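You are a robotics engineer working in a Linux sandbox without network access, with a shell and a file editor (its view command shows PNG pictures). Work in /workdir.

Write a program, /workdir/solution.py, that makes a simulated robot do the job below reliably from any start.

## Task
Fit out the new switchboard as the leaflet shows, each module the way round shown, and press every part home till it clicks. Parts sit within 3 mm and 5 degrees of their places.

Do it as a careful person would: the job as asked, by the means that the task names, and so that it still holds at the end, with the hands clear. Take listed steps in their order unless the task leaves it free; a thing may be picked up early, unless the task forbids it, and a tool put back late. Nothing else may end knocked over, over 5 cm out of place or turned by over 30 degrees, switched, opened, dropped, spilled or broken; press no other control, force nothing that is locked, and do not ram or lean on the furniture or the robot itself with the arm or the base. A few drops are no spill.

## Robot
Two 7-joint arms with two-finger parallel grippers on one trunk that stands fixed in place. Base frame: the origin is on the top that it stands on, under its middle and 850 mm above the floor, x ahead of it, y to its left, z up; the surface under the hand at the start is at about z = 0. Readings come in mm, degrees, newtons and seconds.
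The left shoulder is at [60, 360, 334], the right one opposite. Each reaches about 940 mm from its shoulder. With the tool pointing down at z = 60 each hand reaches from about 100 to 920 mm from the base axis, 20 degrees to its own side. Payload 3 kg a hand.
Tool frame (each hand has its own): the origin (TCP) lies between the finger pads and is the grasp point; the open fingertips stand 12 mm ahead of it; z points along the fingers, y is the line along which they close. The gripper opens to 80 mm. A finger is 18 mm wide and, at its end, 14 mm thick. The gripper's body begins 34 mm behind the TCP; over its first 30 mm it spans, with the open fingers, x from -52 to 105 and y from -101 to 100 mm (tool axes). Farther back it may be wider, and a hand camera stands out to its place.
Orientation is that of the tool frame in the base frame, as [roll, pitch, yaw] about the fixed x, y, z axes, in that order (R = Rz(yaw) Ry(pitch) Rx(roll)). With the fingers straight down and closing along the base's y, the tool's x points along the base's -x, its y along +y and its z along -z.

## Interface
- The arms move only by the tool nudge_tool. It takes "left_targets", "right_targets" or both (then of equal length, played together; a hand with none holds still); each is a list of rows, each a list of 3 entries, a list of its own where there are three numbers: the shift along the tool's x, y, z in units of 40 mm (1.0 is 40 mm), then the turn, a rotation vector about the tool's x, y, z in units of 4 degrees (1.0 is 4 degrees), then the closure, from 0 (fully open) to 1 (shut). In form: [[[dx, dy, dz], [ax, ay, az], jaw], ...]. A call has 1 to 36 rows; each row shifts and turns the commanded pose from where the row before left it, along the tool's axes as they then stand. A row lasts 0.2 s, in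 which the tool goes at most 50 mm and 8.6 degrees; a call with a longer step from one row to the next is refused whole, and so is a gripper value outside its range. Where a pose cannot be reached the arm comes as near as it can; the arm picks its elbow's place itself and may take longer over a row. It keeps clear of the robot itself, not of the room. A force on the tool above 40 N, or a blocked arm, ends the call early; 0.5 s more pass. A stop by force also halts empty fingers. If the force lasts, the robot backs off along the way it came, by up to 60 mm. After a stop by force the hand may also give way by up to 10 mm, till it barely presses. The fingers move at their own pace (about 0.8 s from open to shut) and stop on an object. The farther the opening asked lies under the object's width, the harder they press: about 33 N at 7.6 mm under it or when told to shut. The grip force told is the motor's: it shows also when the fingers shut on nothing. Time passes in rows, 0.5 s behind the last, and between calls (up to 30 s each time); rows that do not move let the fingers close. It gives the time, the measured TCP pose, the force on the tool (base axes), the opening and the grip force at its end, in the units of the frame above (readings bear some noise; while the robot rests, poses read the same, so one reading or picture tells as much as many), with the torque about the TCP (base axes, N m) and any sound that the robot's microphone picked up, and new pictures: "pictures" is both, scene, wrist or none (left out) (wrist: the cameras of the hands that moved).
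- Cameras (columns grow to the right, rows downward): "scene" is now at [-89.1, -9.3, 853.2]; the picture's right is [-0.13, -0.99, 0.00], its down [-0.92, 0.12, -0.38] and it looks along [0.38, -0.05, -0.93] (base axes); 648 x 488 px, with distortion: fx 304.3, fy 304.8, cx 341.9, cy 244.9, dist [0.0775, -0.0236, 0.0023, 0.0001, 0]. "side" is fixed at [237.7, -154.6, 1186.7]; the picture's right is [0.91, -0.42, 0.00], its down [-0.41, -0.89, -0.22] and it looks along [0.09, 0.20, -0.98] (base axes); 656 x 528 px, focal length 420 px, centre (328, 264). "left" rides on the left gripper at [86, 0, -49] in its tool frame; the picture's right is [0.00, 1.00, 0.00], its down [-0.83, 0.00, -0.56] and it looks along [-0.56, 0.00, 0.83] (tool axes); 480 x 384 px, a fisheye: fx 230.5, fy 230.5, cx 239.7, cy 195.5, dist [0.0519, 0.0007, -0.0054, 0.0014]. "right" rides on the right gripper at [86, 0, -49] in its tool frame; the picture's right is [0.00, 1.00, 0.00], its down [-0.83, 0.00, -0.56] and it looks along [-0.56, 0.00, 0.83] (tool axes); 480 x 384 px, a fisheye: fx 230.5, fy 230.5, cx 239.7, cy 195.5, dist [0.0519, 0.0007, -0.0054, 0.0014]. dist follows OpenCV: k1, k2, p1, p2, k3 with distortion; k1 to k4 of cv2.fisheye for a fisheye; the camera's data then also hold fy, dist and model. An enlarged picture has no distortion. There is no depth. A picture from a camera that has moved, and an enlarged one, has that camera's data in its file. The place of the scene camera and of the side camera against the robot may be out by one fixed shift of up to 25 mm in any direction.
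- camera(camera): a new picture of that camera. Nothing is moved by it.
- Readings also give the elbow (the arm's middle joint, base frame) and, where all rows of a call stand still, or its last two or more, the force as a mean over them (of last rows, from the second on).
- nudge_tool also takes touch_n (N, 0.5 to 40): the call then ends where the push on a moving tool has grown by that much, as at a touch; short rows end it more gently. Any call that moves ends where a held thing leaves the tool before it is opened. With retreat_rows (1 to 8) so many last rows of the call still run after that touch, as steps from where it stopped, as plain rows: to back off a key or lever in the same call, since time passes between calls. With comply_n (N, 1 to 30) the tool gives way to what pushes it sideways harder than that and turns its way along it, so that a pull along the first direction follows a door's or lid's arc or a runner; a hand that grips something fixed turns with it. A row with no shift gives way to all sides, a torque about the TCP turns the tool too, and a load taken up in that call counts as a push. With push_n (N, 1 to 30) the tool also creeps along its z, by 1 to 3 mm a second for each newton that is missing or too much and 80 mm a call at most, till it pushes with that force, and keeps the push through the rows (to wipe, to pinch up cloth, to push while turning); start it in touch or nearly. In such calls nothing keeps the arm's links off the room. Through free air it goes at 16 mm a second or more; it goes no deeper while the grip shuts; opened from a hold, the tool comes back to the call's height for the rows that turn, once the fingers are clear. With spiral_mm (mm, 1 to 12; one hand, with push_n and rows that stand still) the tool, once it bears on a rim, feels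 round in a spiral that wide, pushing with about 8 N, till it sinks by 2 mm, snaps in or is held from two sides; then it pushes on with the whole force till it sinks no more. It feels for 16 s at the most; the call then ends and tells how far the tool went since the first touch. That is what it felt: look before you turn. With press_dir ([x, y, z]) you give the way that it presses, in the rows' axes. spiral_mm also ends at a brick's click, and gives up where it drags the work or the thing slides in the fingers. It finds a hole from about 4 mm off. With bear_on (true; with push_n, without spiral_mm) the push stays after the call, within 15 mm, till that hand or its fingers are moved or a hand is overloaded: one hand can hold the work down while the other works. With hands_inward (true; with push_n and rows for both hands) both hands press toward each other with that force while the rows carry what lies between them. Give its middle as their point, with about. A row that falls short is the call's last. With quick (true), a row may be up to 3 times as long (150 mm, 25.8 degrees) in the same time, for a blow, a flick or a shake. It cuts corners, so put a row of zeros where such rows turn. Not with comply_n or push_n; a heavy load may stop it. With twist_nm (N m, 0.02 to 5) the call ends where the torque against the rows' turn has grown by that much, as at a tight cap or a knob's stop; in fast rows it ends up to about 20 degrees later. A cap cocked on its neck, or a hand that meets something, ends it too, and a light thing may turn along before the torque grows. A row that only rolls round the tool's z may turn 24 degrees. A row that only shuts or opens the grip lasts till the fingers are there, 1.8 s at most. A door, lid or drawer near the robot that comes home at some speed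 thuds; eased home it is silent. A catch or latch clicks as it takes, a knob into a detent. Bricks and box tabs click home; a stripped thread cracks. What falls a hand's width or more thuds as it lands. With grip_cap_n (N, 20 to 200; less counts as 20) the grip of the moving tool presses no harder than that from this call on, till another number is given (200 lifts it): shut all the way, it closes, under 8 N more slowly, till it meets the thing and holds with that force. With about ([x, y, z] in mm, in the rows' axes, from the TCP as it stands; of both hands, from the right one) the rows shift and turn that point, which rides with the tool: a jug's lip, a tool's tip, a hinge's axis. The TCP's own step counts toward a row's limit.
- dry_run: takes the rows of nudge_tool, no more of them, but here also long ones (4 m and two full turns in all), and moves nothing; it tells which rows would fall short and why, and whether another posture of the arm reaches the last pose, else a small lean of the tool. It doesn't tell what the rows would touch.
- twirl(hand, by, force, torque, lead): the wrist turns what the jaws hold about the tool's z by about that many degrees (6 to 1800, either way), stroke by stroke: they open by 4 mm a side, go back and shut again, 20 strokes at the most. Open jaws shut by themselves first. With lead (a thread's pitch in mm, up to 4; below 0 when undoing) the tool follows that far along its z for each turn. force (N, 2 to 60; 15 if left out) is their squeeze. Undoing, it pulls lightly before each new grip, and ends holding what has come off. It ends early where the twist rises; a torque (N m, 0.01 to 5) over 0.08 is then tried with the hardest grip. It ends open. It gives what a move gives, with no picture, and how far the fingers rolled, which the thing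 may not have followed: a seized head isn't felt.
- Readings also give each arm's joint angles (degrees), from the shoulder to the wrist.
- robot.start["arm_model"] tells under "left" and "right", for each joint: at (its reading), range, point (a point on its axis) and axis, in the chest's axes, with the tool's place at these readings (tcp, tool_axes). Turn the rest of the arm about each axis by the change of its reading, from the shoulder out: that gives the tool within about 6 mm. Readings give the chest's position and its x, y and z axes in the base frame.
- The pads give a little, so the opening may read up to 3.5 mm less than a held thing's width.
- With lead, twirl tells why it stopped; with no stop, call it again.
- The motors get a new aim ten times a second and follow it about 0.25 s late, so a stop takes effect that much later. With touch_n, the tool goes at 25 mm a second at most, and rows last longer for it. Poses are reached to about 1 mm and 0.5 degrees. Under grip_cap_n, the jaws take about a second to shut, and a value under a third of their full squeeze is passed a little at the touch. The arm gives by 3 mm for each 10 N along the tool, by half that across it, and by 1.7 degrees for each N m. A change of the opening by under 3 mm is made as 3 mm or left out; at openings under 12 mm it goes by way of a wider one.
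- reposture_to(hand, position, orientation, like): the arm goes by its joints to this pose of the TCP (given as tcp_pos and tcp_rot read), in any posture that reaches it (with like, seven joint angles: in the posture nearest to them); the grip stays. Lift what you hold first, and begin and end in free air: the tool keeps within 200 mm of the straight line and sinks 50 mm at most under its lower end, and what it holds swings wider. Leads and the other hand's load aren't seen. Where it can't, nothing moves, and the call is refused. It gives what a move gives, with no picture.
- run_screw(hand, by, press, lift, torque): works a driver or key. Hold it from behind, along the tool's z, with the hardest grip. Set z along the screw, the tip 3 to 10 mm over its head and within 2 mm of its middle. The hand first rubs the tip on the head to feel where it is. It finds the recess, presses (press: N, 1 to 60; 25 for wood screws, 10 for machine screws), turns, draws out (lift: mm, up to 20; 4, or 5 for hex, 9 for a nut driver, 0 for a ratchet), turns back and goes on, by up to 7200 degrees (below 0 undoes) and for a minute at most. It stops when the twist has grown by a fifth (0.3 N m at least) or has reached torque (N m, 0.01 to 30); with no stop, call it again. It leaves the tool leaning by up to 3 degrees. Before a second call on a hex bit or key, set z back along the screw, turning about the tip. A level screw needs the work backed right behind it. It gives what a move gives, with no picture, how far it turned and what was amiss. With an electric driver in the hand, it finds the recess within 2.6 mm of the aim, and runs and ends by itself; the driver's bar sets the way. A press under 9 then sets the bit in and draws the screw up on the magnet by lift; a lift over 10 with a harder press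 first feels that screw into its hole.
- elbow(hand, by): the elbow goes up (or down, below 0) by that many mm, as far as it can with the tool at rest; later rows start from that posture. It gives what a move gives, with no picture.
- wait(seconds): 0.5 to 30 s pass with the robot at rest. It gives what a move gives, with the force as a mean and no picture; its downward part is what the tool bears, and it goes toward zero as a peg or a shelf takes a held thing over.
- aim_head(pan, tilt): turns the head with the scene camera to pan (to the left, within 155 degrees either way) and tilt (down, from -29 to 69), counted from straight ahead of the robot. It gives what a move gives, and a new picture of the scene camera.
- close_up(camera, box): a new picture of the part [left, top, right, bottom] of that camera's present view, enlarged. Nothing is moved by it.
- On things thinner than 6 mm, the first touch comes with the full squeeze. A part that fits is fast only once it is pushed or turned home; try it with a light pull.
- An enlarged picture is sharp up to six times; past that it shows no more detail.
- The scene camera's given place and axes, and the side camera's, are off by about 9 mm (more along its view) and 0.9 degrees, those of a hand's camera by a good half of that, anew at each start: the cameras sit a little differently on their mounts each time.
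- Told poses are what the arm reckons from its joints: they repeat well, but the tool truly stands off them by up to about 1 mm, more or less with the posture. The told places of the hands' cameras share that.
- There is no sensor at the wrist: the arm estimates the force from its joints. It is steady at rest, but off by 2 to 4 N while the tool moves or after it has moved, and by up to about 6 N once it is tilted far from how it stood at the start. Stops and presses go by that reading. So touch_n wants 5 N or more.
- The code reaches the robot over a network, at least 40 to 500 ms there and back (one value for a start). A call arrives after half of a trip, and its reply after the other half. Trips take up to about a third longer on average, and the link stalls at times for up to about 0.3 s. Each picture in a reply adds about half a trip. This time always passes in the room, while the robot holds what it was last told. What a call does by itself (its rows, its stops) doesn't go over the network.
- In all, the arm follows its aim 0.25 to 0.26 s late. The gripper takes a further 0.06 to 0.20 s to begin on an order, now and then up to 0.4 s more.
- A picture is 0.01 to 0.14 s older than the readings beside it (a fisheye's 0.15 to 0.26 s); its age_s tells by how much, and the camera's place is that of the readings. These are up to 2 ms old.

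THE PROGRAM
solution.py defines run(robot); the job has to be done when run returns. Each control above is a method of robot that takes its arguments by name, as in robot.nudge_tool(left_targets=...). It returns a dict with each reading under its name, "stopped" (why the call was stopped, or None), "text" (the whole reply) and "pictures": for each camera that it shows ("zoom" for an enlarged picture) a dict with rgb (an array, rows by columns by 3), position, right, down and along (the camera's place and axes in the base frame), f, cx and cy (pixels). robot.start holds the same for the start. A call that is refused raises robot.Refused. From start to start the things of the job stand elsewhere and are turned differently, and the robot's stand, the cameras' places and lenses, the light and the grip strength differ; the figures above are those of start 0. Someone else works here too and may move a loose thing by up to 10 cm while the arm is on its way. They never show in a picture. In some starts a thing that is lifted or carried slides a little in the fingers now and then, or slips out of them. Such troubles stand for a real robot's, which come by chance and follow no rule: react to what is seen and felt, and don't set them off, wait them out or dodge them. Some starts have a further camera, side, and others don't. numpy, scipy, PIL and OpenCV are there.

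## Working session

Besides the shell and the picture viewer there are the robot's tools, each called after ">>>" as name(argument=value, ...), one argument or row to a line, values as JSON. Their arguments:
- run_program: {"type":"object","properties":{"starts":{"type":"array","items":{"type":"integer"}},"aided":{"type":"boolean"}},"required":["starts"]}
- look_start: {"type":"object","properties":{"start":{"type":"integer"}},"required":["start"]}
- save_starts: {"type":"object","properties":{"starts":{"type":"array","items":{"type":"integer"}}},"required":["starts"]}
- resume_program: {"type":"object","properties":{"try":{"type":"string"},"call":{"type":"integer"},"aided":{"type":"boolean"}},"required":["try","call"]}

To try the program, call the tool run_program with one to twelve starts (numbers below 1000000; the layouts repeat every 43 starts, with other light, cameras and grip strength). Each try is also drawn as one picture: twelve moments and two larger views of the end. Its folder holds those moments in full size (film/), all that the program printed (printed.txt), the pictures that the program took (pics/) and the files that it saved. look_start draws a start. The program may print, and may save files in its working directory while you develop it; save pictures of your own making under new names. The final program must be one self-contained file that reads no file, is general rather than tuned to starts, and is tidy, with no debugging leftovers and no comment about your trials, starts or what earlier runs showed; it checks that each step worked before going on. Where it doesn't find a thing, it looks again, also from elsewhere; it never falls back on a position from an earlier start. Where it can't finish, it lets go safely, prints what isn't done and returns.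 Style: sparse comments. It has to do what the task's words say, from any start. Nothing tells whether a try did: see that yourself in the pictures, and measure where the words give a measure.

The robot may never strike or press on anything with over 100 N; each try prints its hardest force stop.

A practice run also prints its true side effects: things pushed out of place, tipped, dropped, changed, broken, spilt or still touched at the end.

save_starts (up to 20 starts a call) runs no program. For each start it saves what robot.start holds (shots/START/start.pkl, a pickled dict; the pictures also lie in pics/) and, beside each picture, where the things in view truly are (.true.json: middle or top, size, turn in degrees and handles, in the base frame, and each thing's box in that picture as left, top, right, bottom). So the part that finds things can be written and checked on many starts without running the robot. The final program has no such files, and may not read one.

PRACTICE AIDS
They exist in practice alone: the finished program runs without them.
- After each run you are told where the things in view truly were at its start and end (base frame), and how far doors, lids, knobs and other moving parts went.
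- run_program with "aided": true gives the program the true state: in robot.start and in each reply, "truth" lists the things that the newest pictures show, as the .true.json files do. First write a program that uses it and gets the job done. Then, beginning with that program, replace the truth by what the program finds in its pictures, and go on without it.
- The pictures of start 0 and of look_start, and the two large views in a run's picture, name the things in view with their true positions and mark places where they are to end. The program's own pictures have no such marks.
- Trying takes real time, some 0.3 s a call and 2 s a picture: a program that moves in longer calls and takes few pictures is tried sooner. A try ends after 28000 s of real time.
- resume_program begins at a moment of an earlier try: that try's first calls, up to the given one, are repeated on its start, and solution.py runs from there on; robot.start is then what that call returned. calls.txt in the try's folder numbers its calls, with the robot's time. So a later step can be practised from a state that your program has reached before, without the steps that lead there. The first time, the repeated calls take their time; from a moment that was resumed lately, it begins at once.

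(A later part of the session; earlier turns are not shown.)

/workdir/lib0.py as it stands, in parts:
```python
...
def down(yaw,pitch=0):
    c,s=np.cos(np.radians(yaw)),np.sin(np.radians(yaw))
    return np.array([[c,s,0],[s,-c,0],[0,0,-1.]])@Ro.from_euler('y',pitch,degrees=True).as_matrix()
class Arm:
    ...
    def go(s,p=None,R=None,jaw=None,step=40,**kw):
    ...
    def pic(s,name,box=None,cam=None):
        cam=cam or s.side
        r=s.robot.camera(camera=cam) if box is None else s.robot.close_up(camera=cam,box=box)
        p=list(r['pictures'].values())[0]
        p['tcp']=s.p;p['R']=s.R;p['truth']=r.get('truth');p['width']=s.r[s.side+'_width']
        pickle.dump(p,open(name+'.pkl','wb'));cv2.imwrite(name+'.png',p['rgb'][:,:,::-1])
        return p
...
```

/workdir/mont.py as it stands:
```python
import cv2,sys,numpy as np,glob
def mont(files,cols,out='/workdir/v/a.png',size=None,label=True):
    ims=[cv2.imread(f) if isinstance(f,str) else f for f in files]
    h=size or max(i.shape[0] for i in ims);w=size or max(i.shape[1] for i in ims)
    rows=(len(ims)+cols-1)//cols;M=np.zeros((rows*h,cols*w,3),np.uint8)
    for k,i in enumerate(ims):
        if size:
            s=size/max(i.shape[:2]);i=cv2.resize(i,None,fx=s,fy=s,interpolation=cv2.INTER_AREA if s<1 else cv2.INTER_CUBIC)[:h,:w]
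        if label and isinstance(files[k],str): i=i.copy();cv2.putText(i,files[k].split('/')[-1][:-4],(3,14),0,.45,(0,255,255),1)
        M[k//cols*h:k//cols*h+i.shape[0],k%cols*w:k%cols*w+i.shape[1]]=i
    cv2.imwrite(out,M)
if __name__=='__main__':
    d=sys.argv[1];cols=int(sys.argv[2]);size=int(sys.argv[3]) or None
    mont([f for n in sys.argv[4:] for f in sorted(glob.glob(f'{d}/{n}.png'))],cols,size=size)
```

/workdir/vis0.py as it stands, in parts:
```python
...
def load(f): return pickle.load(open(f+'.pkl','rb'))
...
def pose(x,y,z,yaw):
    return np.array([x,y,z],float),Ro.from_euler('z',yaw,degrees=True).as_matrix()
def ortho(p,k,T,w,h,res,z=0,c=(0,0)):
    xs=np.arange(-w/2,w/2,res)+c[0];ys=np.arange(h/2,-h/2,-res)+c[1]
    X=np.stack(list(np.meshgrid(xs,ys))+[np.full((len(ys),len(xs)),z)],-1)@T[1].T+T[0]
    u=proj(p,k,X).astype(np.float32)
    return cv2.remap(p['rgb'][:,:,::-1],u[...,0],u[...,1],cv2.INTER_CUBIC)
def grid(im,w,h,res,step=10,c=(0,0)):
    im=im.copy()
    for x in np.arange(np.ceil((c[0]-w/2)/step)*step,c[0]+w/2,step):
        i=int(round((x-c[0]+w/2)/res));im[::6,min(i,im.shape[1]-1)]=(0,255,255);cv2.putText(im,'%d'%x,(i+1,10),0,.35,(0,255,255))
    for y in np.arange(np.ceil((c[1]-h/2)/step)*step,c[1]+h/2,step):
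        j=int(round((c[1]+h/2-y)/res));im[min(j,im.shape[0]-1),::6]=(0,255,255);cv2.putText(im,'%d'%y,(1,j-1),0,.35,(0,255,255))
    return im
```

>>> run_program(
  starts=[1],
  aided=true,
)

```text
start 1: the program ran to its end; ended at 58 s after 50 calls; force stops 0; side effects: none; picture: runs/009_start1/film.png
truly, at the start (base frame, mm): switchboard case middle [271.0, 1.0, 18.0], turned -18.0 degrees; black rocker middle [233.0, 335.0, 23.0], turned -90.0 degrees; black rocker middle [233.0, 415.0, 23.0], turned -90.0 degrees; blue bell push middle [234.0, 215.0, 23.0], turned -90.0 degrees; blank module middle [234.0, 295.0, 21.0], turned -90.0 degrees; fan regulator middle [307.0, 315.0, 25.0], turned -90.0 degrees; white outlet module middle [308.0, 235.0, 21.0], turned -90.0 degrees; black rocker middle [234.0, 255.0, 23.0], turned -90.0 degrees; red lamp rocker middle [233.0, 375.0, 23.0], turned -90.0 degrees; grey outlet module middle [307.0, 395.0, 21.0], turned -90.0 degrees; black fan knob middle [373.0, 315.0, 12.0], turned -90.0 degrees; green safety cap middle [373.0, 395.0, 17.0], turned -90.0 degrees; cover plate middle [252.0, -345.0, 20.0], turned -82.0 degrees; orange safety cap middle [374.0, 235.0, 17.0], turned -90.0 degrees; sink light switch middle [638.0, 350.0, 268.0], turned to -7.0 degrees (shut -7.0, open 7.0); ceiling light switch middle [638.0, 374.0, 265.0], turned to 7.0 degrees (shut -7.0, open 7.0)
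truly, at the end (base frame, mm): switchboard case middle [270.0, 1.0, 18.0], turned -18.0 degrees; black rocker middle [233.0, 335.0, 23.0], turned -90.0 degrees; black rocker middle [227.0, 49.0, 31.0], turned -18.0 degrees; blue bell push middle [234.0, 215.0, 23.0], turned -90.0 degrees; blank module middle [234.0, 295.0, 21.0], turned -90.0 degrees; fan regulator middle [307.0, 315.0, 25.0], turned -90.0 degrees; white outlet module middle [308.0, 235.0, 21.0], turned -90.0 degrees; black rocker middle [234.0, 255.0, 23.0], turned -90.0 degrees; red lamp rocker middle [233.0, 375.0, 23.0], turned -90.0 degrees; grey outlet module middle [307.0, 395.0, 21.0], turned -90.0 degrees; black fan knob middle [373.0, 315.0, 12.0], turned -90.0 degrees; green safety cap middle [373.0, 395.0, 17.0], turned -90.0 degrees; cover plate middle [252.0, -345.0, 20.0], turned -82.0 degrees; orange safety cap middle [374.0, 235.0, 17.0], turned -90.0 degrees; switchboard leaflet middle [536.0, 23.0, 133.0], turned -90.0 degrees; brown tray middle [299.0, 315.0, 6.0], turned -90.0 degrees
truly, parts that move: sink light switch turns from -7 (shut) to 7 (open) degrees: -7 at the start, -7 to -7 on the way, -7 at the end; ceiling light switch turns from -7 (shut) to 7 (open) degrees: 7 at the start, 7 to 7 on the way, 7 at the end
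, -0.2, 0.1] w 20.9
l post [369.8   77.47 130.48] [-0.1  -0.07 -0.08] [ 42   1  -3 157 -38  13 -49] dt 1.9 q [ 53   1 -14 158 -38  12 -49] F [1.6, -0.4, -0.4] w 20.9
l post [271.  30. 130.] [0.1 0.1 0.4] [ 37  -2  20 158   2  24 -52] dt 1.9 q [ 41  -2  17 158   2  24 -52] F [2.9, -0.5, 0.6] w 20.9
l go [227.6  49.5  81. ] [-0.81 -0.18  0.  ] [ 0.  -0.1  0.1] dt 1.5 q [ 42   4  18 164  -5  13 -43] F [1.8, -0.3, 0.9] w 20.9
l go [227.6  49.5  51. ] [-0.51 -0.18  7.6 ] [ 0.1 -0.1  0.1] dt 2.4 q [ 41   9  16 163 -16   9 -35] F [1.4, -1.7, -4.6] w 20.7 stopped in row 6 (left hand): the force on the tool changed by as much as was asked; the commanded pose now lies on the row's line, as far along as the tool got
l go [227.1  49.3  58.6] [ 0.1 -0.2  0.5] [-0.1 -0.   0. ] dt 1.9 q [ 41   9  16 163 -16   9 -35] F [1.0, -0.5, -0.3] w 30.6
l go [227.6  49.5  81. ] [0.39 0.02 1.6 ] [-0.1 -0.   0. ] dt 1.5 q [ 36   3  24 164  -6  13 -43] F [1.2, 0.3, -0.8] w 30.6
l go [227.6  49.5  81. ] [0.49 0.12 1.9 ] [-0.1  0.1 -0. ] dt 1.7 q [ 36   3  24 164  -5  13 -43] F [1.0, 0.9, -1.2] w 0.0
l go [227.6  49.5  54. ] [ 0.39  0.82 12.1 ] [-0.   0.1 -0. ] dt 1.9 q [ 38   7  20 163 -14  10 -37] F [0.9, -1.2, 2.0] w 0.0 stopped in row 5 (left hand): the force on the tool changed by as much as was asked; the commanded pose now lies on the row's line, as far along as the tool got
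l go [228.   50.3  64.6] [-0.2 -1.   1.1] [-0.1  0.   0. ] dt 1.2 q [ 38   8  19 163 -14  10 -36] F [1.3, -1.5, 2.3] w 0.0
l go [228.   50.3  63.1] [-0.1 -0.9  2.5] [ 0.   0.1 -0. ] dt 1.0 q [ 38   8  19 163 -14  10 -36] F [0.1, 0.5, 9.9] w 0.0
l go [228.   50.3  61.6] [ 0.1 -0.5  3.7] [ 0.   0.1 -0. ] dt 0.9 q [ 38   8  19 163 -15  10 -36] F [-0.5, 2.1, 13.3] w 0.0
l go [228.   50.3  60.1] [ 0.4 -0.2  3.3] [ 0.   0.1 -0.1] dt 1.0 q [ 39   8  19 163 -15  10 -36] F [-0.4, 6.0, 13.9] w 0.0
l go [228.   50.3  58.6] [ 0.6 -0.1  3.5] [ 0.1  0.1 -0. ] dt 1.0 q [ 39   8  18 163 -16  10 -35] F [-0.6, 4.3, 10.9] w 0.0
l go [228.   50.3  57.1] [ 0.5 -0.2  4.8] [ 0.   0.1 -0. ] dt 0.9 q [ 39   8  18 163 -16  10 -35] F [-1.8, 3.6, 16.4] w 0.0
l go [228.   50.3  55.6] [ 0.5 -0.2  6.2] [-0.1  0.2 -0. ] dt 0.9 q [ 39   8  18 163 -17  10 -35] F [-2.5, 5.1, 23.2] w 0.0
l go [228.   50.3  54.1] [ 0.  -1.3  7.1] [-0.1  0.2 -0. ] dt 0.9 q [ 40   9  17 163 -17   9 -34] F [-4.6, 2.4, 22.9] w 0.0 heard: snap
l go [227.6  49.5  81. ] [ 0.19 -0.48  0.6 ] [ 0.  -0.1  0. ] dt 0.9 q [ 35   4  25 164  -6  13 -42] F [0.5, 0.9, 1.1] w 0.0
```

```bash
cd /workdir; head -22 runs/009*/printed.txt | cut -c1-220;  python3 mont.py runs/009_start1 4 400 f30 'g[0345679]' 
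```

```text
l go [300. 100. 200.] [-0.9  0.2  0.3] [-0.2 -0.2 -0.2] dt 2.5 q [ 21 -24  30 162  18  40  35] F [1.7, -0.1, 1.0] w 80.0
l go [240.   0. 120.] [-1.3 -0.5  0.1] [-0.  -0.1 -0.1] dt 1.7 q [ 18   2  46 156  -3  23  66] F [1.3, 0.4, 0.9] w 80.0
mast 180 ['OK', 'OK', ([120.0, 0.0, 60.0], 'the arm would meet t')]
l go [240.   0. 120.] [-0.3 -0.3 -0.2] [0.2 0.1 0.1] dt 3.8 q [ 15   2  48 156  -3  23 -24] F [0.7, -0.6, -0.4] w 80.0
mast 90 ['OK', 'OK', ([120.0, 0.0, 60.0], 'the arm would meet t')]
l go [300. 150. 150.] [-0.3 -0.6  0.2] [ 0.2 -0.4 -0.1] dt 2.5 q [ 14 -21  34 170  24  29 -35] F [1.6, -0.9, -0.6] w 80.0
l post [385.48 165.3  163.27] [ 0.12 -0.    0.03] [ 23 -12   7 166 -19  16 -39] dt 1.9 q [ 23 -12   8 166 -20  16 -39] F [0.2, -1.7, 0.0] w 80.0
l post [423.52 199.52 147.45] [ 0.28  0.18 -0.25] [ 32  -4 -19 162 -63   2 -42] dt 2.0 q [ 28  -4 -15 162 -62   2 -43] F [1.3, -1.5, 0.8] w 80.0
l post [392.67 276.26 113.83] [ 0.13 -0.36 -0.03] [  41    4  -45  158 -107  -11  -46] dt 2.0 q [  36    4  -40  158 -109  -11  -43] F [-0.2, -0.4, 1.1] w 80.0
l post [300. 415. 110.] [-0.1 -0.2  0.2] [  50   12  -72  155 -150  -24  -49] dt 1.9 q [  48   12  -70  154 -152  -24  -48] F [0.8, -0.5, -0.1] w 80.0
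l post [233. 415.  66.] [-0.1  0.2  0.3] [   9    8  -39  165 -151  -10  -58] dt 2.1 q [  10    8  -40  165 -151  -10  -58] F [1.5, -1.1, 0.0] w 80.0
l go [233. 415.  66.] [0.1 0.2 0.2] [0.1 0.  0.2] dt 1.7 q [  10    8  -39  165 -151  -10  -58] F [1.6, -1.2, -0.2] w 26.0
l go [233. 415.  41.] [ 0.1 -0.1 -0.1] [0.1 0.  0.2] dt 2.1 q [ -23   12  -11  166 -142   -3  -72] F [0.9, -0.3, 1.8] w 26.0
l go [233. 415.  41.] [ 0.1 -0.1  0.1] [0.1 0.  0.2] dt 1.1 q [ -23   12  -11  166 -142   -4  -72] F [0.9, -0.5, 1.9] w 20.9
l go [233. 415.  65.] [0.3 0.2 0.8] [0.1 0.  0.2] dt 1.8 q [  12    8  -42  166 -148  -10  -62] F [0.7, 0.8, 0.1] w 20.9
l go [245. 415.  80.] [0.  0.  0.2] [0.1 0.  0.2] dt 1.3 q [  26    7  -51  163 -157  -14  -47] F [0.8, 0.3, -0.1] w 20.9
l go [290. 400. 110.] [-0.6  0.   0.4] [ 0.1 -0.1  0.2] dt 1.5 q [  56   10  -74  156 -156  -23  -40] F [-0.3, 0.7, -1.0] w 20.9
l post [374.71 259.17 103.68] [-0.11  0.13  0.22] [  51    7  -50  157 -117  -11  -43] dt 2.4 q [  49    6  -48  156 -118  -11  -41] F [0.1, -0.5, -0.8] w 20.9
l post [404.88 151.19 119.46] [ 0.62  0.21 -0.36] [ 47   4 -27 157 -77   1 -46] dt 1.9 q [ 46   4 -26 157 -77   1 -46] F [-0.7, -0.2, 0.1] w 20.9
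l post [369.8   77.47 130.48] [-0.1  -0.07 -0.08] [ 42   1  -3 157 -38  13 -49] dt 1.9 q [ 53   1 -14 158 -38  12 -49] F [1.6, -0.4, -0.4] w 20.9
l post [271.  30. 130.] [0.1 0.1 0.4] [ 37  -2  20 158   2  24 -52] dt 1.9 q [ 41  -2  17 158   2  24 -52] F [2.9, -0.5, 0.6] w 20.9
l go [227.6  49.5  81. ] [-0.81 -0.18  0.  ] [ 0.  -0.1  0.1] dt 1.5 q [ 42   4  18 164  -5  13 -43] F [1.8, -0.3, 0.9] w 20.9
```

View /workdir/v/a.png

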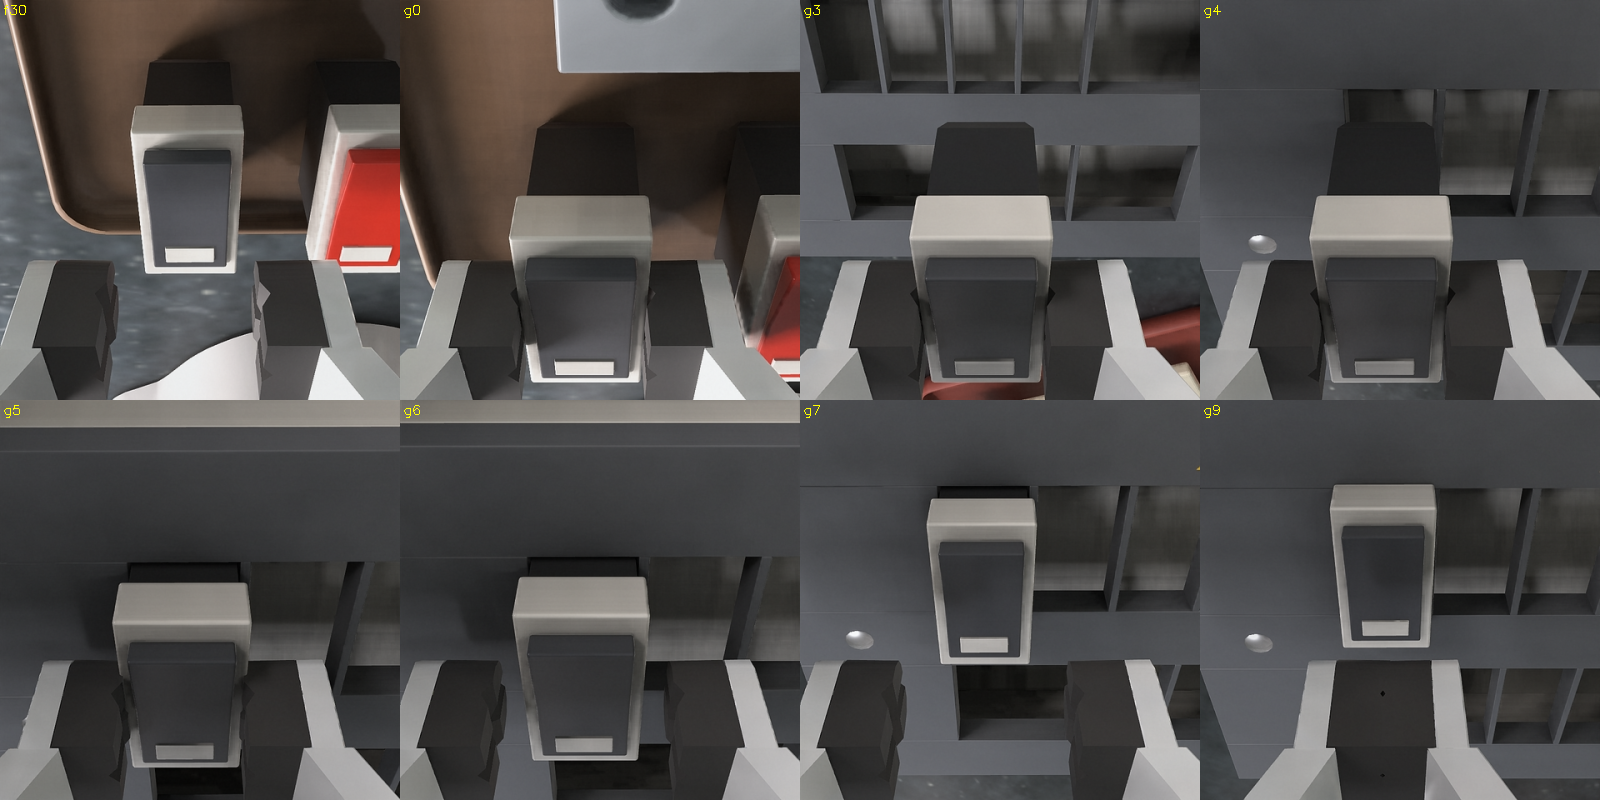

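```bash
cd /workdir; cat > geo0.py <<'EOF'
from vis0 import *
from mont import mont
k=np.load('k1.npy')
P=dict(blue=(234,215,37),wo=(308,235,37),fan=(307,315,37),go=(307,395,37),knob=(373,315,20),gc=(373,395,17),oc=(374,235,30.5))
L=[]
for n,X in P.items():
    p=load('runs/006_start1/a_'+n)
    L.append(grid(ortho(p,k,pose(*X,-90),56,56,.12),56,56,.12,5))
p=load('runs/006_start1/a_blue');L.append(grid(ortho(p,k,pose(234,215,40,-90),56,56,.12),56,56,.12,5))
mont(L,4)
EOF
python3 geo0.py
```

```text
(no output)
```

View /workdir/v/a.png

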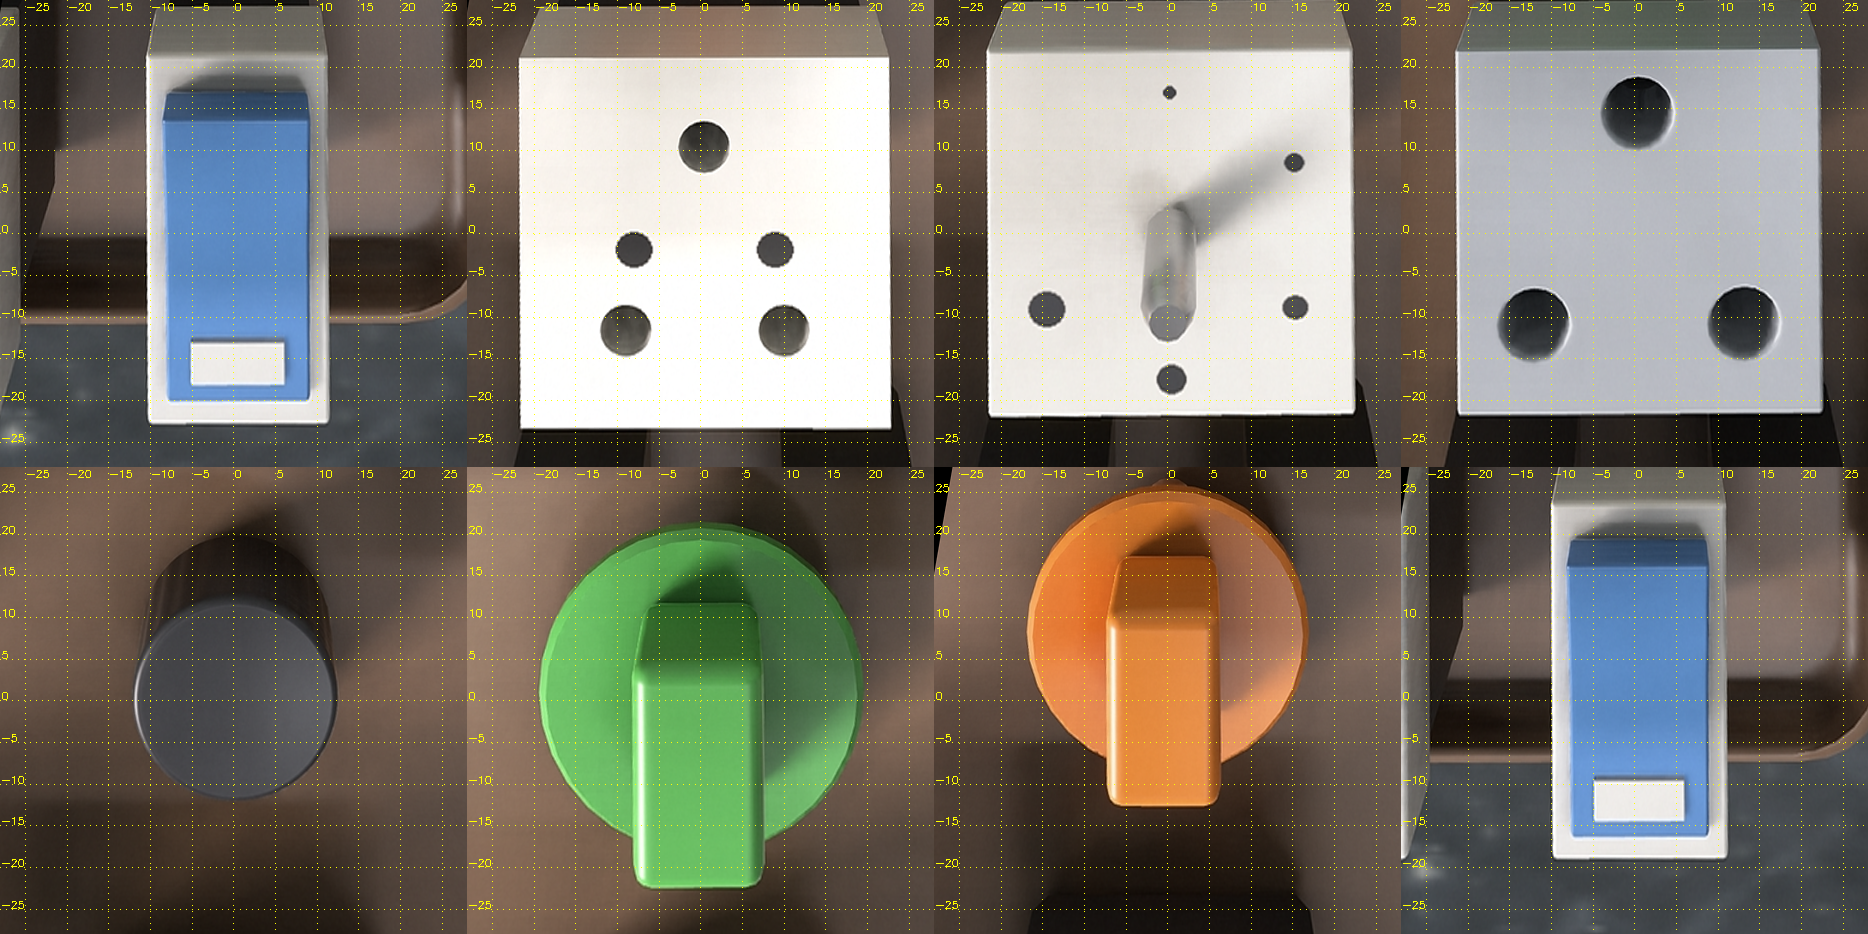

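```bash
cd /workdir; cat > e1.py <<'EOF'
import re
def run(robot):
    A=Arm(robot,'right')
    T={t['name']:t for t in robot.start['truth']}
    c=np.array(T['cover plate']['centre']);yaw=T['cover plate']['yaw']
    b=T['blue bell push']['centre'][1] if 'blue bell push' in T else 215
    A.go([400,b-280,300],down(180))
    A.go([380,b-280,215],down(180))
    A.pic('lf',[60,40,420,330])
    if robot.start['right_tcp_pos'][0]!=557.6: return
    A.go([400,-340,200],down(180));A.pic('c0',[90,0,390,300])
    A.go([450,-340,120],down(180,-0));A.pic('c1',[90,0,390,300])
    A.pic('c2',[400,180,520,270],cam='scene')
    A.go([300,-200,200],down(120));A.pic('c3')
    A.go([330,-560,330],down(150))
    L=Arm(robot,'left')
    L.go([330,100,250],down(180));L.go([330,-200,150],down(84))
    def first(path):
        rows=[];p0=L.cp;P=[]
        for p in path:
            p=np.array(p,float);r=L.rows(p,L.cR,p0=p0,step=4);P+=[p0+(p-p0)*(k+1)/len(r) for k in range(len(r))];rows+=r;p0=p
        t=robot.dry_run(left_targets=rows[:36])['text'];m=re.search(r'short: row (\d+).*?\(row \d+: (.{20})',t)
        return (np.round(P[int(m.group(1))-1]).tolist(),m.group(2)) if m else 'OK'
    for y in (-280,-300,-320,-340,-360):
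        L.go([300,y,60],down(90))
        print(y,first([[300,y,31],[200,y,31]]),first([[200,y,60]]))
    L.pic('c4');L.go([300,-250,100],down(90));L.pic('c5',[90,0,390,300]);L.go([300,-100,100],down(90));L.pic('c6',[90,84,390,384])
EOF
cat kin.py lib0.py e1.py > solution.py
```

```text
(no output)
```

>>> run_program(
  starts=[2,4,9,13,22,27],
  aided=true,
)

```text
start 2: the program ran to its end; ended at 41 s after 33 calls; force stops 0; side effects: none; picture: runs/010_start2/film.png
truly, at the start (base frame, mm): switchboard case middle [219.0, 32.0, 18.0], turned -115.0 degrees; black rocker middle [239.0, 385.0, 23.0], turned -90.0 degrees; black rocker middle [239.0, 465.0, 23.0], turned -90.0 degrees; blue bell push middle [239.0, 265.0, 23.0], turned -90.0 degrees; blank module middle [239.0, 345.0, 21.0], turned -90.0 degrees; fan regulator middle [313.0, 365.0, 25.0], turned -90.0 degrees; white outlet module middle [313.0, 285.0, 21.0], turned -90.0 degrees; black rocker middle [239.0, 305.0, 23.0], turned -90.0 degrees; red lamp rocker middle [239.0, 425.0, 23.0], turned -90.0 degrees; grey outlet module middle [313.0, 445.0, 21.0], turned -90.0 degrees; black fan knob middle [379.0, 365.0, 12.0], turned -90.0 degrees; green safety cap middle [379.0, 445.0, 17.0], turned -90.0 degrees; cover plate middle [250.0, -337.0, 20.0], turned -96.0 degrees; orange safety cap middle [379.0, 285.0, 17.0], turned -90.0 degrees; ceiling light switch middle [638.0, 424.0, 265.0], turned to 7.0 degrees (shut -7.0, open 7.0); sink light switch middle [638.0, 400.0, 268.0], turned to -7.0 degrees (shut -7.0, open 7.0)
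truly, at the end (base frame, mm): switchboard case middle [219.0, 32.0, 18.0], turned -115.0 degrees; black rocker middle [239.0, 385.0, 23.0], turned -90.0 degrees; black rocker middle [239.0, 465.0, 23.0], turned -90.0 degrees; blue bell push middle [239.0, 265.0, 23.0], turned -90.0 degrees; blank module middle [239.0, 345.0, 21.0], turned -90.0 degrees; fan regulator middle [313.0, 365.0, 25.0], turned -90.0 degrees; white outlet module middle [313.0, 285.0, 21.0], turned -90.0 degrees; black rocker middle [239.0, 305.0, 23.0], turned -90.0 degrees; red lamp rocker middle [239.0, 425.0, 23.0], turned -90.0 degrees; grey outlet module middle [313.0, 445.0, 21.0], turned -90.0 degrees; black fan knob middle [379.0, 365.0, 12.0], turned -90.0 degrees; green safety cap middle [379.0, 445.0, 17.0], turned -90.0 degrees; cover plate middle [250.0, -337.0, 20.0], turned -96.0 degrees; orange safety cap middle [379.0, 285.0, 17.0], turned -90.0 degrees; kettle lid middle [479.0, -668.0, 185.0], turned to -0.0 degrees (shut 0.0, open 80.0); switchboard leaflet middle [545.0, -7.0, 133.0], turned -92.0 degrees
truly, parts that move: ceiling light switch turns from -7 (shut) to 7 (open) degrees: 7 at the start, 7 to 7 on the way, 7 at the end; sink light switch turns from -7 (shut) to 7 (open) degrees: -7 at the start, -7 to -7 on the way, -7 at the end; kettle lid turns from 0 (shut) to 80 (open) degrees: -0 at the start, -0 to -0 on the way, -0 at the end
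r go [400. -15. 300.] [ 0.1 -0.4  0.3] [-0.1 -0.2 -0. ] dt 1.8 q [ 38  -9   7 134   1  55  44] F [1.1, -0.5, 0.1] w 80.0
r go [380. -15. 215.] [-0.5  0.4  0. ] [ 0. -0.  0.] dt 1.5 q [ 38  -3   9 141   1  42  47] F [-1.3, 0.5, 0.6] w 80.0
r go [ 400. -340.  200.] [-0.3  0.1  0.4] [-0.1 -0.  -0. ] dt 3.7 q [ 17 -24 -16 165 -10  39  11] F [-0.5, -0.7, -1.1] w 80.0
r go [ 450. -340.  120.] [-0.4 -0.1 -0.4] [ 0.   0.2 -0. ] dt 2.3 q [ 21   0 -18 158   0  22   3] F [-0.4, 0.2, -0.2] w 80.0
r go [ 300. -200.  200.] [-0.5 -0.2 -0.5] [ 0.  -0.2  0.1] dt 4.0 q [ 27 -36   9 174   8  42  88] F [0.2, 0.3, -0.8] w 80.0
r go [ 330. -560.  330.] [-0.1  0.2  0. ] [-0.1  0.2 -0.2] dt 4.2 q [-49 -39  11 155   8  65 -14] F [-1.0, -0.5, -0.7] w 80.0
l go [330. 100. 250.] [-0.4  0.1 -0.1] [-0.1  0.  -0.1] dt 20.6 q [ 12 -28  33 156  19  50  30] F [-2.6, 0.9, -0.6] w 80.0
l go [ 330. -200.  150.] [-0.5 -0.5  0.7] [0.1 0.  0.2] dt 3.5 q [ 26  33  41 110 -29  48 -13] F [-2.7, -1.0, -0.3] w 80.0
l go [ 300. -280.   60.] [-1.  -0.4  0.4] [ 0.2  0.1 -0. ] dt 1.8 q [ 42  51  32  92 -34  47  -1] F [-4.2, 0.3, 1.3] w 80.0
-280 ([236.0, -280.0, 31.0], 'the arm would meet t') ([236.0, -280.0, 60.0], 'the arm would meet t')
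l go [ 300. -300.   60.] [-0.5  0.5  1.1] [ 0.2 -0.   0. ] dt 2.1 q [ 44  53  32  87 -34  49  -2] F [-3.0, 0.7, -0.2] w 80.0
-300 ([248.0, -300.0, 31.0], 'the arm would meet t') ([248.0, -300.0, 60.0], 'the arm would meet t')
l go [ 300. -320.   60.] [-0.3  0.7  0.4] [0.3 0.  0. ] dt 2.1 q [ 46  56  32  81 -33  52  -3] F [-4.5, 2.4, -0.4] w 80.0
-320 ([256.0, -320.0, 31.0], 'the arm would meet t') ([256.0, -320.0, 60.0], 'the arm would meet t')
l go [ 300. -340.   60.] [-0.8  0.1  0.6] [ 0.2 -0.   0. ] dt 2.2 q [ 49  60  31  74 -33  55  -4] F [-3.4, 0.7, 0.5] w 80.0
-340 ([260.0, -340.0, 31.0], 'the arm would meet t') ([260.0, -340.0, 60.0], 'the arm would meet t')
l go [ 300. -360.   60.] [-0.3  0.5  0.7] [0.3 0.  0. ] dt 2.1 q [ 52  64  31  66 -32  58  -5] F [-4.6, 0.1, 1.9] w 80.0
-360 ([260.0, -360.0, 31.0], 'the arm would meet t') ([260.0, -360.0, 60.0], 'the arm would meet t')
l go [ 300. -250.  100.] [-0.8  0.1  1. ] [ 0.  -0.3  0.1] dt 3.3 q [ 37  43  35 102 -33  46  -2] F [-2.1, -0.2, 1.8] w 80.0
l go [ 300. -100.  100.] [-0.6  0.5  0.6] [ 0.1 -0.3  0. ] dt 2.5 q [ 20  24  40 133 -30  32  -7] F [-1.4, -0.9, 1.7] w 80.0

start 4: the program ran to its end; ended at 4 s after 3 calls; force stops 0; side effects: none; picture: runs/010_start4/film.png
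truly, at the start (base frame, mm): switchboard case middle [251.0, -4.0, 18.0], turned 33.0 degrees; black rocker middle [234.0, 343.0, 23.0], turned -88.0 degrees; black rocker middle [232.0, 423.0, 23.0], turned -88.0 degrees; blue bell push middle [238.0, 223.0, 23.0], turned -88.0 degrees; blank module middle [236.0, 303.0, 21.0], turned -88.0 degrees; fan regulator middle [297.0, 337.0, 25.0], turned -11.0 degrees; white outlet module middle [312.0, 246.0, 21.0], turned -88.0 degrees; black rocker middle [237.0, 263.0, 23.0], turned -88.0 degrees; red lamp rocker middle [233.0, 383.0, 23.0], turned -88.0 degrees; grey outlet module middle [306.0, 406.0, 21.0], turned -88.0 degrees; black fan knob middle [375.0, 328.0, 12.0], turned -88.0 degrees; green safety cap middle [372.0, 408.0, 17.0], turned -88.0 degrees; cover plate middle [273.0, -359.0, 20.0], turned -69.0 degrees; orange safety cap middle [378.0, 248.0, 17.0], turned -88.0 degrees; ceiling light switch middle [638.0, 374.0, 265.0], turned to 7.0 degrees (shut -7.0, open 7.0); sink light switch middle [638.0, 350.0, 268.0], turned to -7.0 degrees (shut -7.0, open 7.0)
truly, at the end (base frame, mm): switchboard case middle [251.0, -4.0, 18.0], turned 33.0 degrees; black rocker middle [234.0, 343.0, 23.0], turned -88.0 degrees; black rocker middle [232.0, 423.0, 23.0], turned -88.0 degrees; blue bell push middle [238.0, 223.0, 23.0], turned -88.0 degrees; blank module middle [236.0, 303.0, 21.0], turned -88.0 degrees; fan regulator middle [297.0, 337.0, 25.0], turned -11.0 degrees; white outlet module middle [312.0, 246.0, 21.0], turned -88.0 degrees; black rocker middle [237.0, 263.0, 23.0], turned -88.0 degrees; red lamp rocker middle [233.0, 383.0, 23.0], turned -88.0 degrees; grey outlet module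 middle [306.0, 406.0, 21.0], turned -88.0 degrees; black fan knob middle [375.0, 328.0, 12.0], turned -88.0 degrees; green safety cap middle [372.0, 408.0, 17.0], turned -88.0 degrees; cover plate middle [273.0, -359.0, 20.0], turned -69.0 degrees; orange safety cap middle [378.0, 248.0, 17.0], turned -88.0 degrees; ceiling light switch middle [638.0, 374.0, 265.0], turned to 7.0 degrees (shut -7.0, open 7.0); sink light switch middle [638.0, 350.0, 268.0], turned to -7.0 degrees (shut -7.0, open 7.0)
truly, parts that move: ceiling light switch turns from -7 (shut) to 7 (open) degrees: 7 at the start, 7 to 7 on the way, 7 at the end; sink light switch turns from -7 (shut) to 7 (open) degrees: -7 at the start, -7 to -7 on the way, -7 at the end
r go [400. -57. 300.] [-0.6  0.   0. ] [ 0.  -0.2 -0. ] dt 1.6 q [ 30 -14  12 139   3  55  39] F [0.6, 0.1, -1.4] w 79.9
r go [380. -57. 215.] [-0.5  0.1  0.4] [-0.  0. -0.] dt 1.5 q [ 30  -8  14 147   3  41  41] F [0.8, 0.2, 0.6] w 79.9

start 9: the program ran to its end; ended at 4 s after 3 calls; force stops 0; side effects: none; picture: runs/010_start9/film.png
truly, at the start (base frame, mm): switchboard case middle [291.0, -50.0, 18.0], turned 111.0 degrees; black rocker middle [242.0, 337.0, 23.0], turned -94.0 degrees; black rocker middle [247.0, 416.0, 23.0], turned -94.0 degrees; blue bell push middle [233.0, 217.0, 23.0], turned -94.0 degrees; blank module middle [239.0, 297.0, 21.0], turned -94.0 degrees; fan regulator middle [314.0, 311.0, 25.0], turned -94.0 degrees; white outlet module middle [308.0, 231.0, 21.0], turned -94.0 degrees; black rocker middle [236.0, 257.0, 23.0], turned -94.0 degrees; red lamp rocker middle [244.0, 376.0, 23.0], turned -94.0 degrees; grey outlet module middle [311.0, 387.0,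 21.0], turned -112.0 degrees; black fan knob middle [380.0, 306.0, 12.0], turned -94.0 degrees; green safety cap middle [386.0, 386.0, 17.0], turned -94.0 degrees; cover plate middle [291.0, -358.0, 20.0], turned -90.0 degrees; orange safety cap middle [374.0, 226.0, 17.0], turned -94.0 degrees; ceiling light switch middle [638.0, 374.0, 265.0], turned to 7.0 degrees (shut -7.0, open 7.0); sink light switch middle [638.0, 350.0, 268.0], turned to -7.0 degrees (shut -7.0, open 7.0)
truly, at the end (base frame, mm): switchboard case middle [291.0, -50.0, 18.0], turned 111.0 degrees; black rocker middle [242.0, 337.0, 23.0], turned -94.0 degrees; black rocker middle [247.0, 416.0, 23.0], turned -94.0 degrees; blue bell push middle [233.0, 217.0, 23.0], turned -94.0 degrees; blank module middle [239.0, 297.0, 21.0], turned -94.0 degrees; fan regulator middle [314.0, 311.0, 25.0], turned -94.0 degrees; white outlet module middle [308.0, 231.0, 21.0], turned -94.0 degrees; black rocker middle [236.0, 257.0, 23.0], turned -94.0 degrees; red lamp rocker middle [244.0, 376.0, 23.0], turned -94.0 degrees; grey outlet module middle [311.0, 387.0, 21.0], turned -112.0 degrees; black fan knob middle [380.0, 306.0, 12.0], turned -94.0 degrees; green safety cap middle [386.0, 386.0, 17.0], turned -94.0 degrees; cover plate middle [291.0, -358.0, 20.0], turned -90.0 degrees; orange safety cap middle [374.0, 226.0, 17.0], turned -94.0 degrees; ceiling light switch middle [638.0, 374.0, 265.0], turned to 7.0 degrees (shut -7.0, open 7.0); sink light switch middle [638.0, 350.0, 268.0], turned to -7.0 degrees (shut -7.0, open 7.0)
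truly, parts that move: ceiling light switch turns from -7 (shut) to 7 (open) degrees: 7 at the start, 7 to 7 on the way, 7 at the end; sink light switch turns from -7 (shut) to 7 (open) degrees: -7 at the start, -7 to -7 on the way, -7 at the end
r go [400. -63. 300.] [-0.4 -0.4 -0.5] [ 0.  -0.2  0.1] dt 1.7 q [ 28 -15  13 140   4  55  38] F [-0.4, -0.7, 0.0] w 80.1
r go [380. -63. 215.] [-0.5 -0.3  0.2] [-0.  -0.1 -0. ] dt 1.3 q [ 28  -9  15 148   4  41  40] F [1.9, -2.1, 2.3] w 80.1

start 13: the program ran to its end; ended at 4 s after 3 calls; force stops 0; side effects: none; picture: runs/010_start13/film.png
truly, at the start (base frame, mm): switchboard case middle [266.0, -26.0, 18.0], turned -136.0 degrees; black rocker middle [229.0, 334.0, 23.0], turned -86.0 degrees; black rocker middle [224.0, 413.0, 23.0], turned -86.0 degrees; blue bell push middle [236.0, 214.0, 23.0], turned -86.0 degrees; blank module middle [232.0, 294.0, 21.0], turned -86.0 degrees; fan regulator middle [312.0, 326.0, 25.0], turned -163.0 degrees; white outlet module middle [309.0, 238.0, 21.0], turned -86.0 degrees; black rocker middle [234.0, 254.0, 23.0], turned -86.0 degrees; red lamp rocker middle [227.0, 373.0, 23.0], turned -86.0 degrees; grey outlet module middle [299.0, 398.0, 21.0], turned -86.0 degrees; black fan knob middle [370.0, 322.0, 12.0], turned -86.0 degrees; green safety cap middle [365.0, 402.0, 17.0], turned -86.0 degrees; cover plate middle [343.0, -394.0, 20.0], turned -87.0 degrees; orange safety cap middle [375.0, 242.0, 17.0], turned -86.0 degrees; sink light switch middle [638.0, 350.0, 268.0], turned to -7.0 degrees (shut -7.0, open 7.0); ceiling light switch middle [638.0, 374.0, 265.0], turned to 7.0 degrees (shut -7.0, open 7.0)
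truly, at the end (base frame, mm): switchboard case middle [266.0, -26.0, 18.0], turned -136.0 degrees; black rocker middle [229.0, 334.0, 23.0], turned -86.0 degrees; black rocker middle [224.0, 413.0, 23.0], turned -86.0 degrees; blue bell push middle [236.0, 214.0, 23.0], turned -86.0 degrees; blank module middle [232.0, 294.0, 21.0], turned -86.0 degrees; fan regulator middle [312.0, 326.0, 25.0], turned -163.0 degrees; white outlet module middle [309.0, 238.0, 21.0], turned -86.0 degrees; black rocker middle [234.0, 254.0, 23.0], turned -86.0 degrees; red lamp rocker middle [227.0, 373.0, 23.0], turned -86.0 degrees; grey outlet module middle [299.0, 398.0, 21.0], turned -86.0 degrees; black fan knob middle [370.0, 322.0, 12.0], turned -86.0 degrees; green safety cap middle [365.0, 402.0, 17.0], turned -86.0 degrees; cover plate middle [343.0, -394.0, 20.0], turned -87.0 degrees; orange safety cap middle [375.0, 242.0, 17.0], turned -86.0 degrees; sink light switch middle [638.0, 350.0, 268.0], turned to -7.0 degrees (shut -7.0, open 7.0); ceiling light switch middle [638.0, 374.0, 265.0], turned to 7.0 degrees (shut -7.0, open 7.0)
truly, parts that move: sink light switch turns from -7 (shut) to 7 (open) degrees: -7 at the start, -7 to -7 on the way, -7 at the end; ceiling light switch turns from -7 (shut) to 7 (open) degrees: 7 at the start, 7 to 7 on the way, 7 at the end
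r go [400. -66. 300.] [ 0.2 -0.2 -0.7] [ 0.  -0.2  0.1] dt 1.7 q [ 29 -15  11 140   3  55  38] F [1.0, 0.8, -0.5] w 80.0
r go [380. -66. 215.] [ 0.2  0.  -0.2] [-0.  -0.   0.1] dt 1.6 q [ 29  -9  13 148   3  41  40] F [0.8, -0.3, -0.2] w 80.0

start 22: the program ran to its end; ended at 3 s after 3 calls; force stops 0; side effects: none; picture: runs/010_start22/film.png
truly, at the start (base frame, mm): switchboard case middle [270.0, 21.0, 18.0], turned -47.0 degrees; black rocker middle [239.0, 335.0, 23.0], turned -90.0 degrees; black rocker middle [239.0, 415.0, 23.0], turned -90.0 degrees; blue bell push middle [239.0, 215.0, 23.0], turned -90.0 degrees; blank module middle [239.0, 295.0, 21.0], turned -90.0 degrees; fan regulator middle [313.0, 315.0, 25.0], turned -90.0 degrees; white outlet module middle [305.0, 230.0, 21.0], turned -5.0 degrees; black rocker middle [239.0, 255.0, 23.0], turned -90.0 degrees; red lamp rocker middle [239.0, 375.0, 23.0], turned -90.0 degrees; grey outlet module middle [305.0, 401.0, 21.0], turned 16.0 degrees; black fan knob middle [379.0, 315.0, 12.0], turned -90.0 degrees; green safety cap middle [379.0, 395.0, 17.0], turned -90.0 degrees; cover plate middle [292.0, -380.0, 20.0], turned -103.0 degrees; orange safety cap middle [379.0, 235.0, 17.0], turned -90.0 degrees; ceiling light switch middle [638.0, 374.0, 265.0], turned to 7.0 degrees (shut -7.0, open 7.0); sink light switch middle [638.0, 350.0, 268.0], turned to -7.0 degrees (shut -7.0, open 7.0)
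truly, at the end (base frame, mm): switchboard case middle [270.0, 21.0, 18.0], turned -47.0 degrees; black rocker middle [239.0, 335.0, 23.0], turned -90.0 degrees; black rocker middle [239.0, 415.0, 23.0], turned -90.0 degrees; blue bell push middle [239.0, 215.0, 23.0], turned -90.0 degrees; blank module middle [239.0, 295.0, 21.0], turned -90.0 degrees; fan regulator middle [313.0, 315.0, 25.0], turned -90.0 degrees; white outlet module middle [305.0, 230.0, 21.0], turned -5.0 degrees; black rocker middle [239.0, 255.0, 23.0], turned -90.0 degrees; red lamp rocker middle [239.0, 375.0, 23.0], turned -90.0 degrees; grey outlet module middle [305.0, 401.0, 21.0], turned 16.0 degrees; black fan knob middle [379.0, 315.0, 12.0], turned -90.0 degrees; green safety cap middle [379.0, 395.0, 17.0], turned -90.0 degrees; cover plate middle [292.0, -380.0, 20.0], turned -103.0 degrees; orange safety cap middle [379.0, 235.0, 17.0], turned -90.0 degrees; ceiling light switch middle [638.0, 374.0, 265.0], turned to 7.0 degrees (shut -7.0, open 7.0); sink light switch middle [638.0, 350.0, 268.0], turned to -7.0 degrees (shut -7.0, open 7.0)
truly, parts that move: ceiling light switch turns from -7 (shut) to 7 (open) degrees: 7 at the start, 7 to 7 on the way, 7 at the end; sink light switch turns from -7 (shut) to 7 (open) degrees: -7 at the start, -7 to -7 on the way, -7 at the end
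r go [400. -65. 300.] [-0.7 -0.3  0. ] [-0.1 -0.1 -0. ] dt 1.2 q [ 33 -15   8 140   2  55  39] F [1.8, 0.4, 0.7] w 80.0
r go [380. -65. 215.] [-0.1  0.3  0.4] [-0.  0. -0.] dt 1.2 q [ 33  -9  10 148   2  41  41] F [0.5, 0.5, 0.7] w 80.0

start 27: the program ran to its end; ended at 4 s after 3 calls; force stops 0; side effects: none; picture: runs/010_start27/film.png
truly, at the start (base frame, mm): switchboard case middle [289.0, -142.0, 18.0], turned 54.0 degrees; black rocker middle [239.0, 235.0, 23.0], turned -90.0 degrees; black rocker middle [239.0, 315.0, 23.0], turned -90.0 degrees; blue bell push middle [239.0, 115.0, 23.0], turned -90.0 degrees; blank module middle [239.0, 195.0, 21.0], turned -90.0 degrees; fan regulator middle [330.0, 219.0, 25.0], turned -94.0 degrees; white outlet module middle [313.0, 135.0, 21.0], turned -90.0 degrees; black rocker middle [239.0, 155.0, 23.0], turned -90.0 degrees; red lamp rocker middle [239.0, 275.0, 23.0], turned -90.0 degrees; grey outlet module middle [313.0, 295.0, 21.0], turned -90.0 degrees; black fan knob middle [379.0, 215.0, 12.0], turned -90.0 degrees; green safety cap middle [379.0, 295.0, 17.0], turned -90.0 degrees; cover plate middle [301.0, -500.0, 20.0], turned -85.0 degrees; orange safety cap middle [379.0, 135.0, 17.0], turned -90.0 degrees; right socket switch middle [638.0, 194.0, 211.0], turned to -7.0 degrees (shut -7.0, open 7.0); left socket switch middle [638.0, 218.0, 209.0], turned to -7.0 degrees (shut -7.0, open 7.0)
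truly, at the end (base frame, mm): switchboard case middle [289.0, -142.0, 18.0], turned 54.0 degrees; black rocker middle [239.0, 235.0, 23.0], turned -90.0 degrees; black rocker middle [239.0, 315.0, 23.0], turned -90.0 degrees; blue bell push middle [239.0, 115.0, 23.0], turned -90.0 degrees; blank module middle [239.0, 195.0, 21.0], turned -90.0 degrees; fan regulator middle [330.0, 219.0, 25.0], turned -94.0 degrees; white outlet module middle [313.0, 135.0, 21.0], turned -90.0 degrees; black rocker middle [239.0, 155.0, 23.0], turned -90.0 degrees; red lamp rocker middle [239.0, 275.0, 23.0], turned -90.0 degrees; grey outlet module middle [313.0, 295.0, 21.0], turned -90.0 degrees; black fan knob middle [379.0, 215.0, 12.0], turned -90.0 degrees; green safety cap middle [379.0, 295.0, 17.0], turned -90.0 degrees; cover plate middle [301.0, -500.0, 20.0], turned -85.0 degrees; orange safety cap middle [379.0, 135.0, 17.0], turned -90.0 degrees; right socket switch middle [638.0, 194.0, 211.0], turned to -7.0 degrees (shut -7.0, open 7.0); left socket switch middle [638.0, 218.0, 209.0], turned to -7.0 degrees (shut -7.0, open 7.0)
truly, parts that move: right socket switch turns from -7 (shut) to 7 (open) degrees: -7 at the start, -7 to -7 on the way, -7 at the end; left socket switch turns from -7 (shut) to 7 (open) degrees: -7 at the start, -7 to -7 on the way, -7 at the end
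r go [ 400. -165.  300.] [-0.5  0.2  0.5] [ 0.1 -0.1  0. ] dt 2.0 q [ 16 -26  14 149   7  56  24] F [0.9, -1.2, 2.7] w 80.1
r go [ 380. -165.  215.] [-0.2  0.  -0.1] [ 0. -0. -0.] dt 1.3 q [ 16 -20  16 158   8  41  25] F [1.1, 1.6, 2.0] w 80.1
```

```bash
cd /workdir; grep -h '^-' runs/010*/printed.txt | cut -c1-220; python3 -c "
from mont import *
mont([cv2.imread(f)[::-1,::-1] for f in sorted(glob.glob('runs/01[0-5]*/lf.png'))]+sorted(glob.glob('runs/010*/c[012356].png')),4,size=480)"
```

```text
-280 ([236.0, -280.0, 31.0], 'the arm would meet t') ([236.0, -280.0, 60.0], 'the arm would meet t')
-300 ([248.0, -300.0, 31.0], 'the arm would meet t') ([248.0, -300.0, 60.0], 'the arm would meet t')
-320 ([256.0, -320.0, 31.0], 'the arm would meet t') ([256.0, -320.0, 60.0], 'the arm would meet t')
-340 ([260.0, -340.0, 31.0], 'the arm would meet t') ([260.0, -340.0, 60.0], 'the arm would meet t')
-360 ([260.0, -360.0, 31.0], 'the arm would meet t') ([260.0, -360.0, 60.0], 'the arm would meet t')
```

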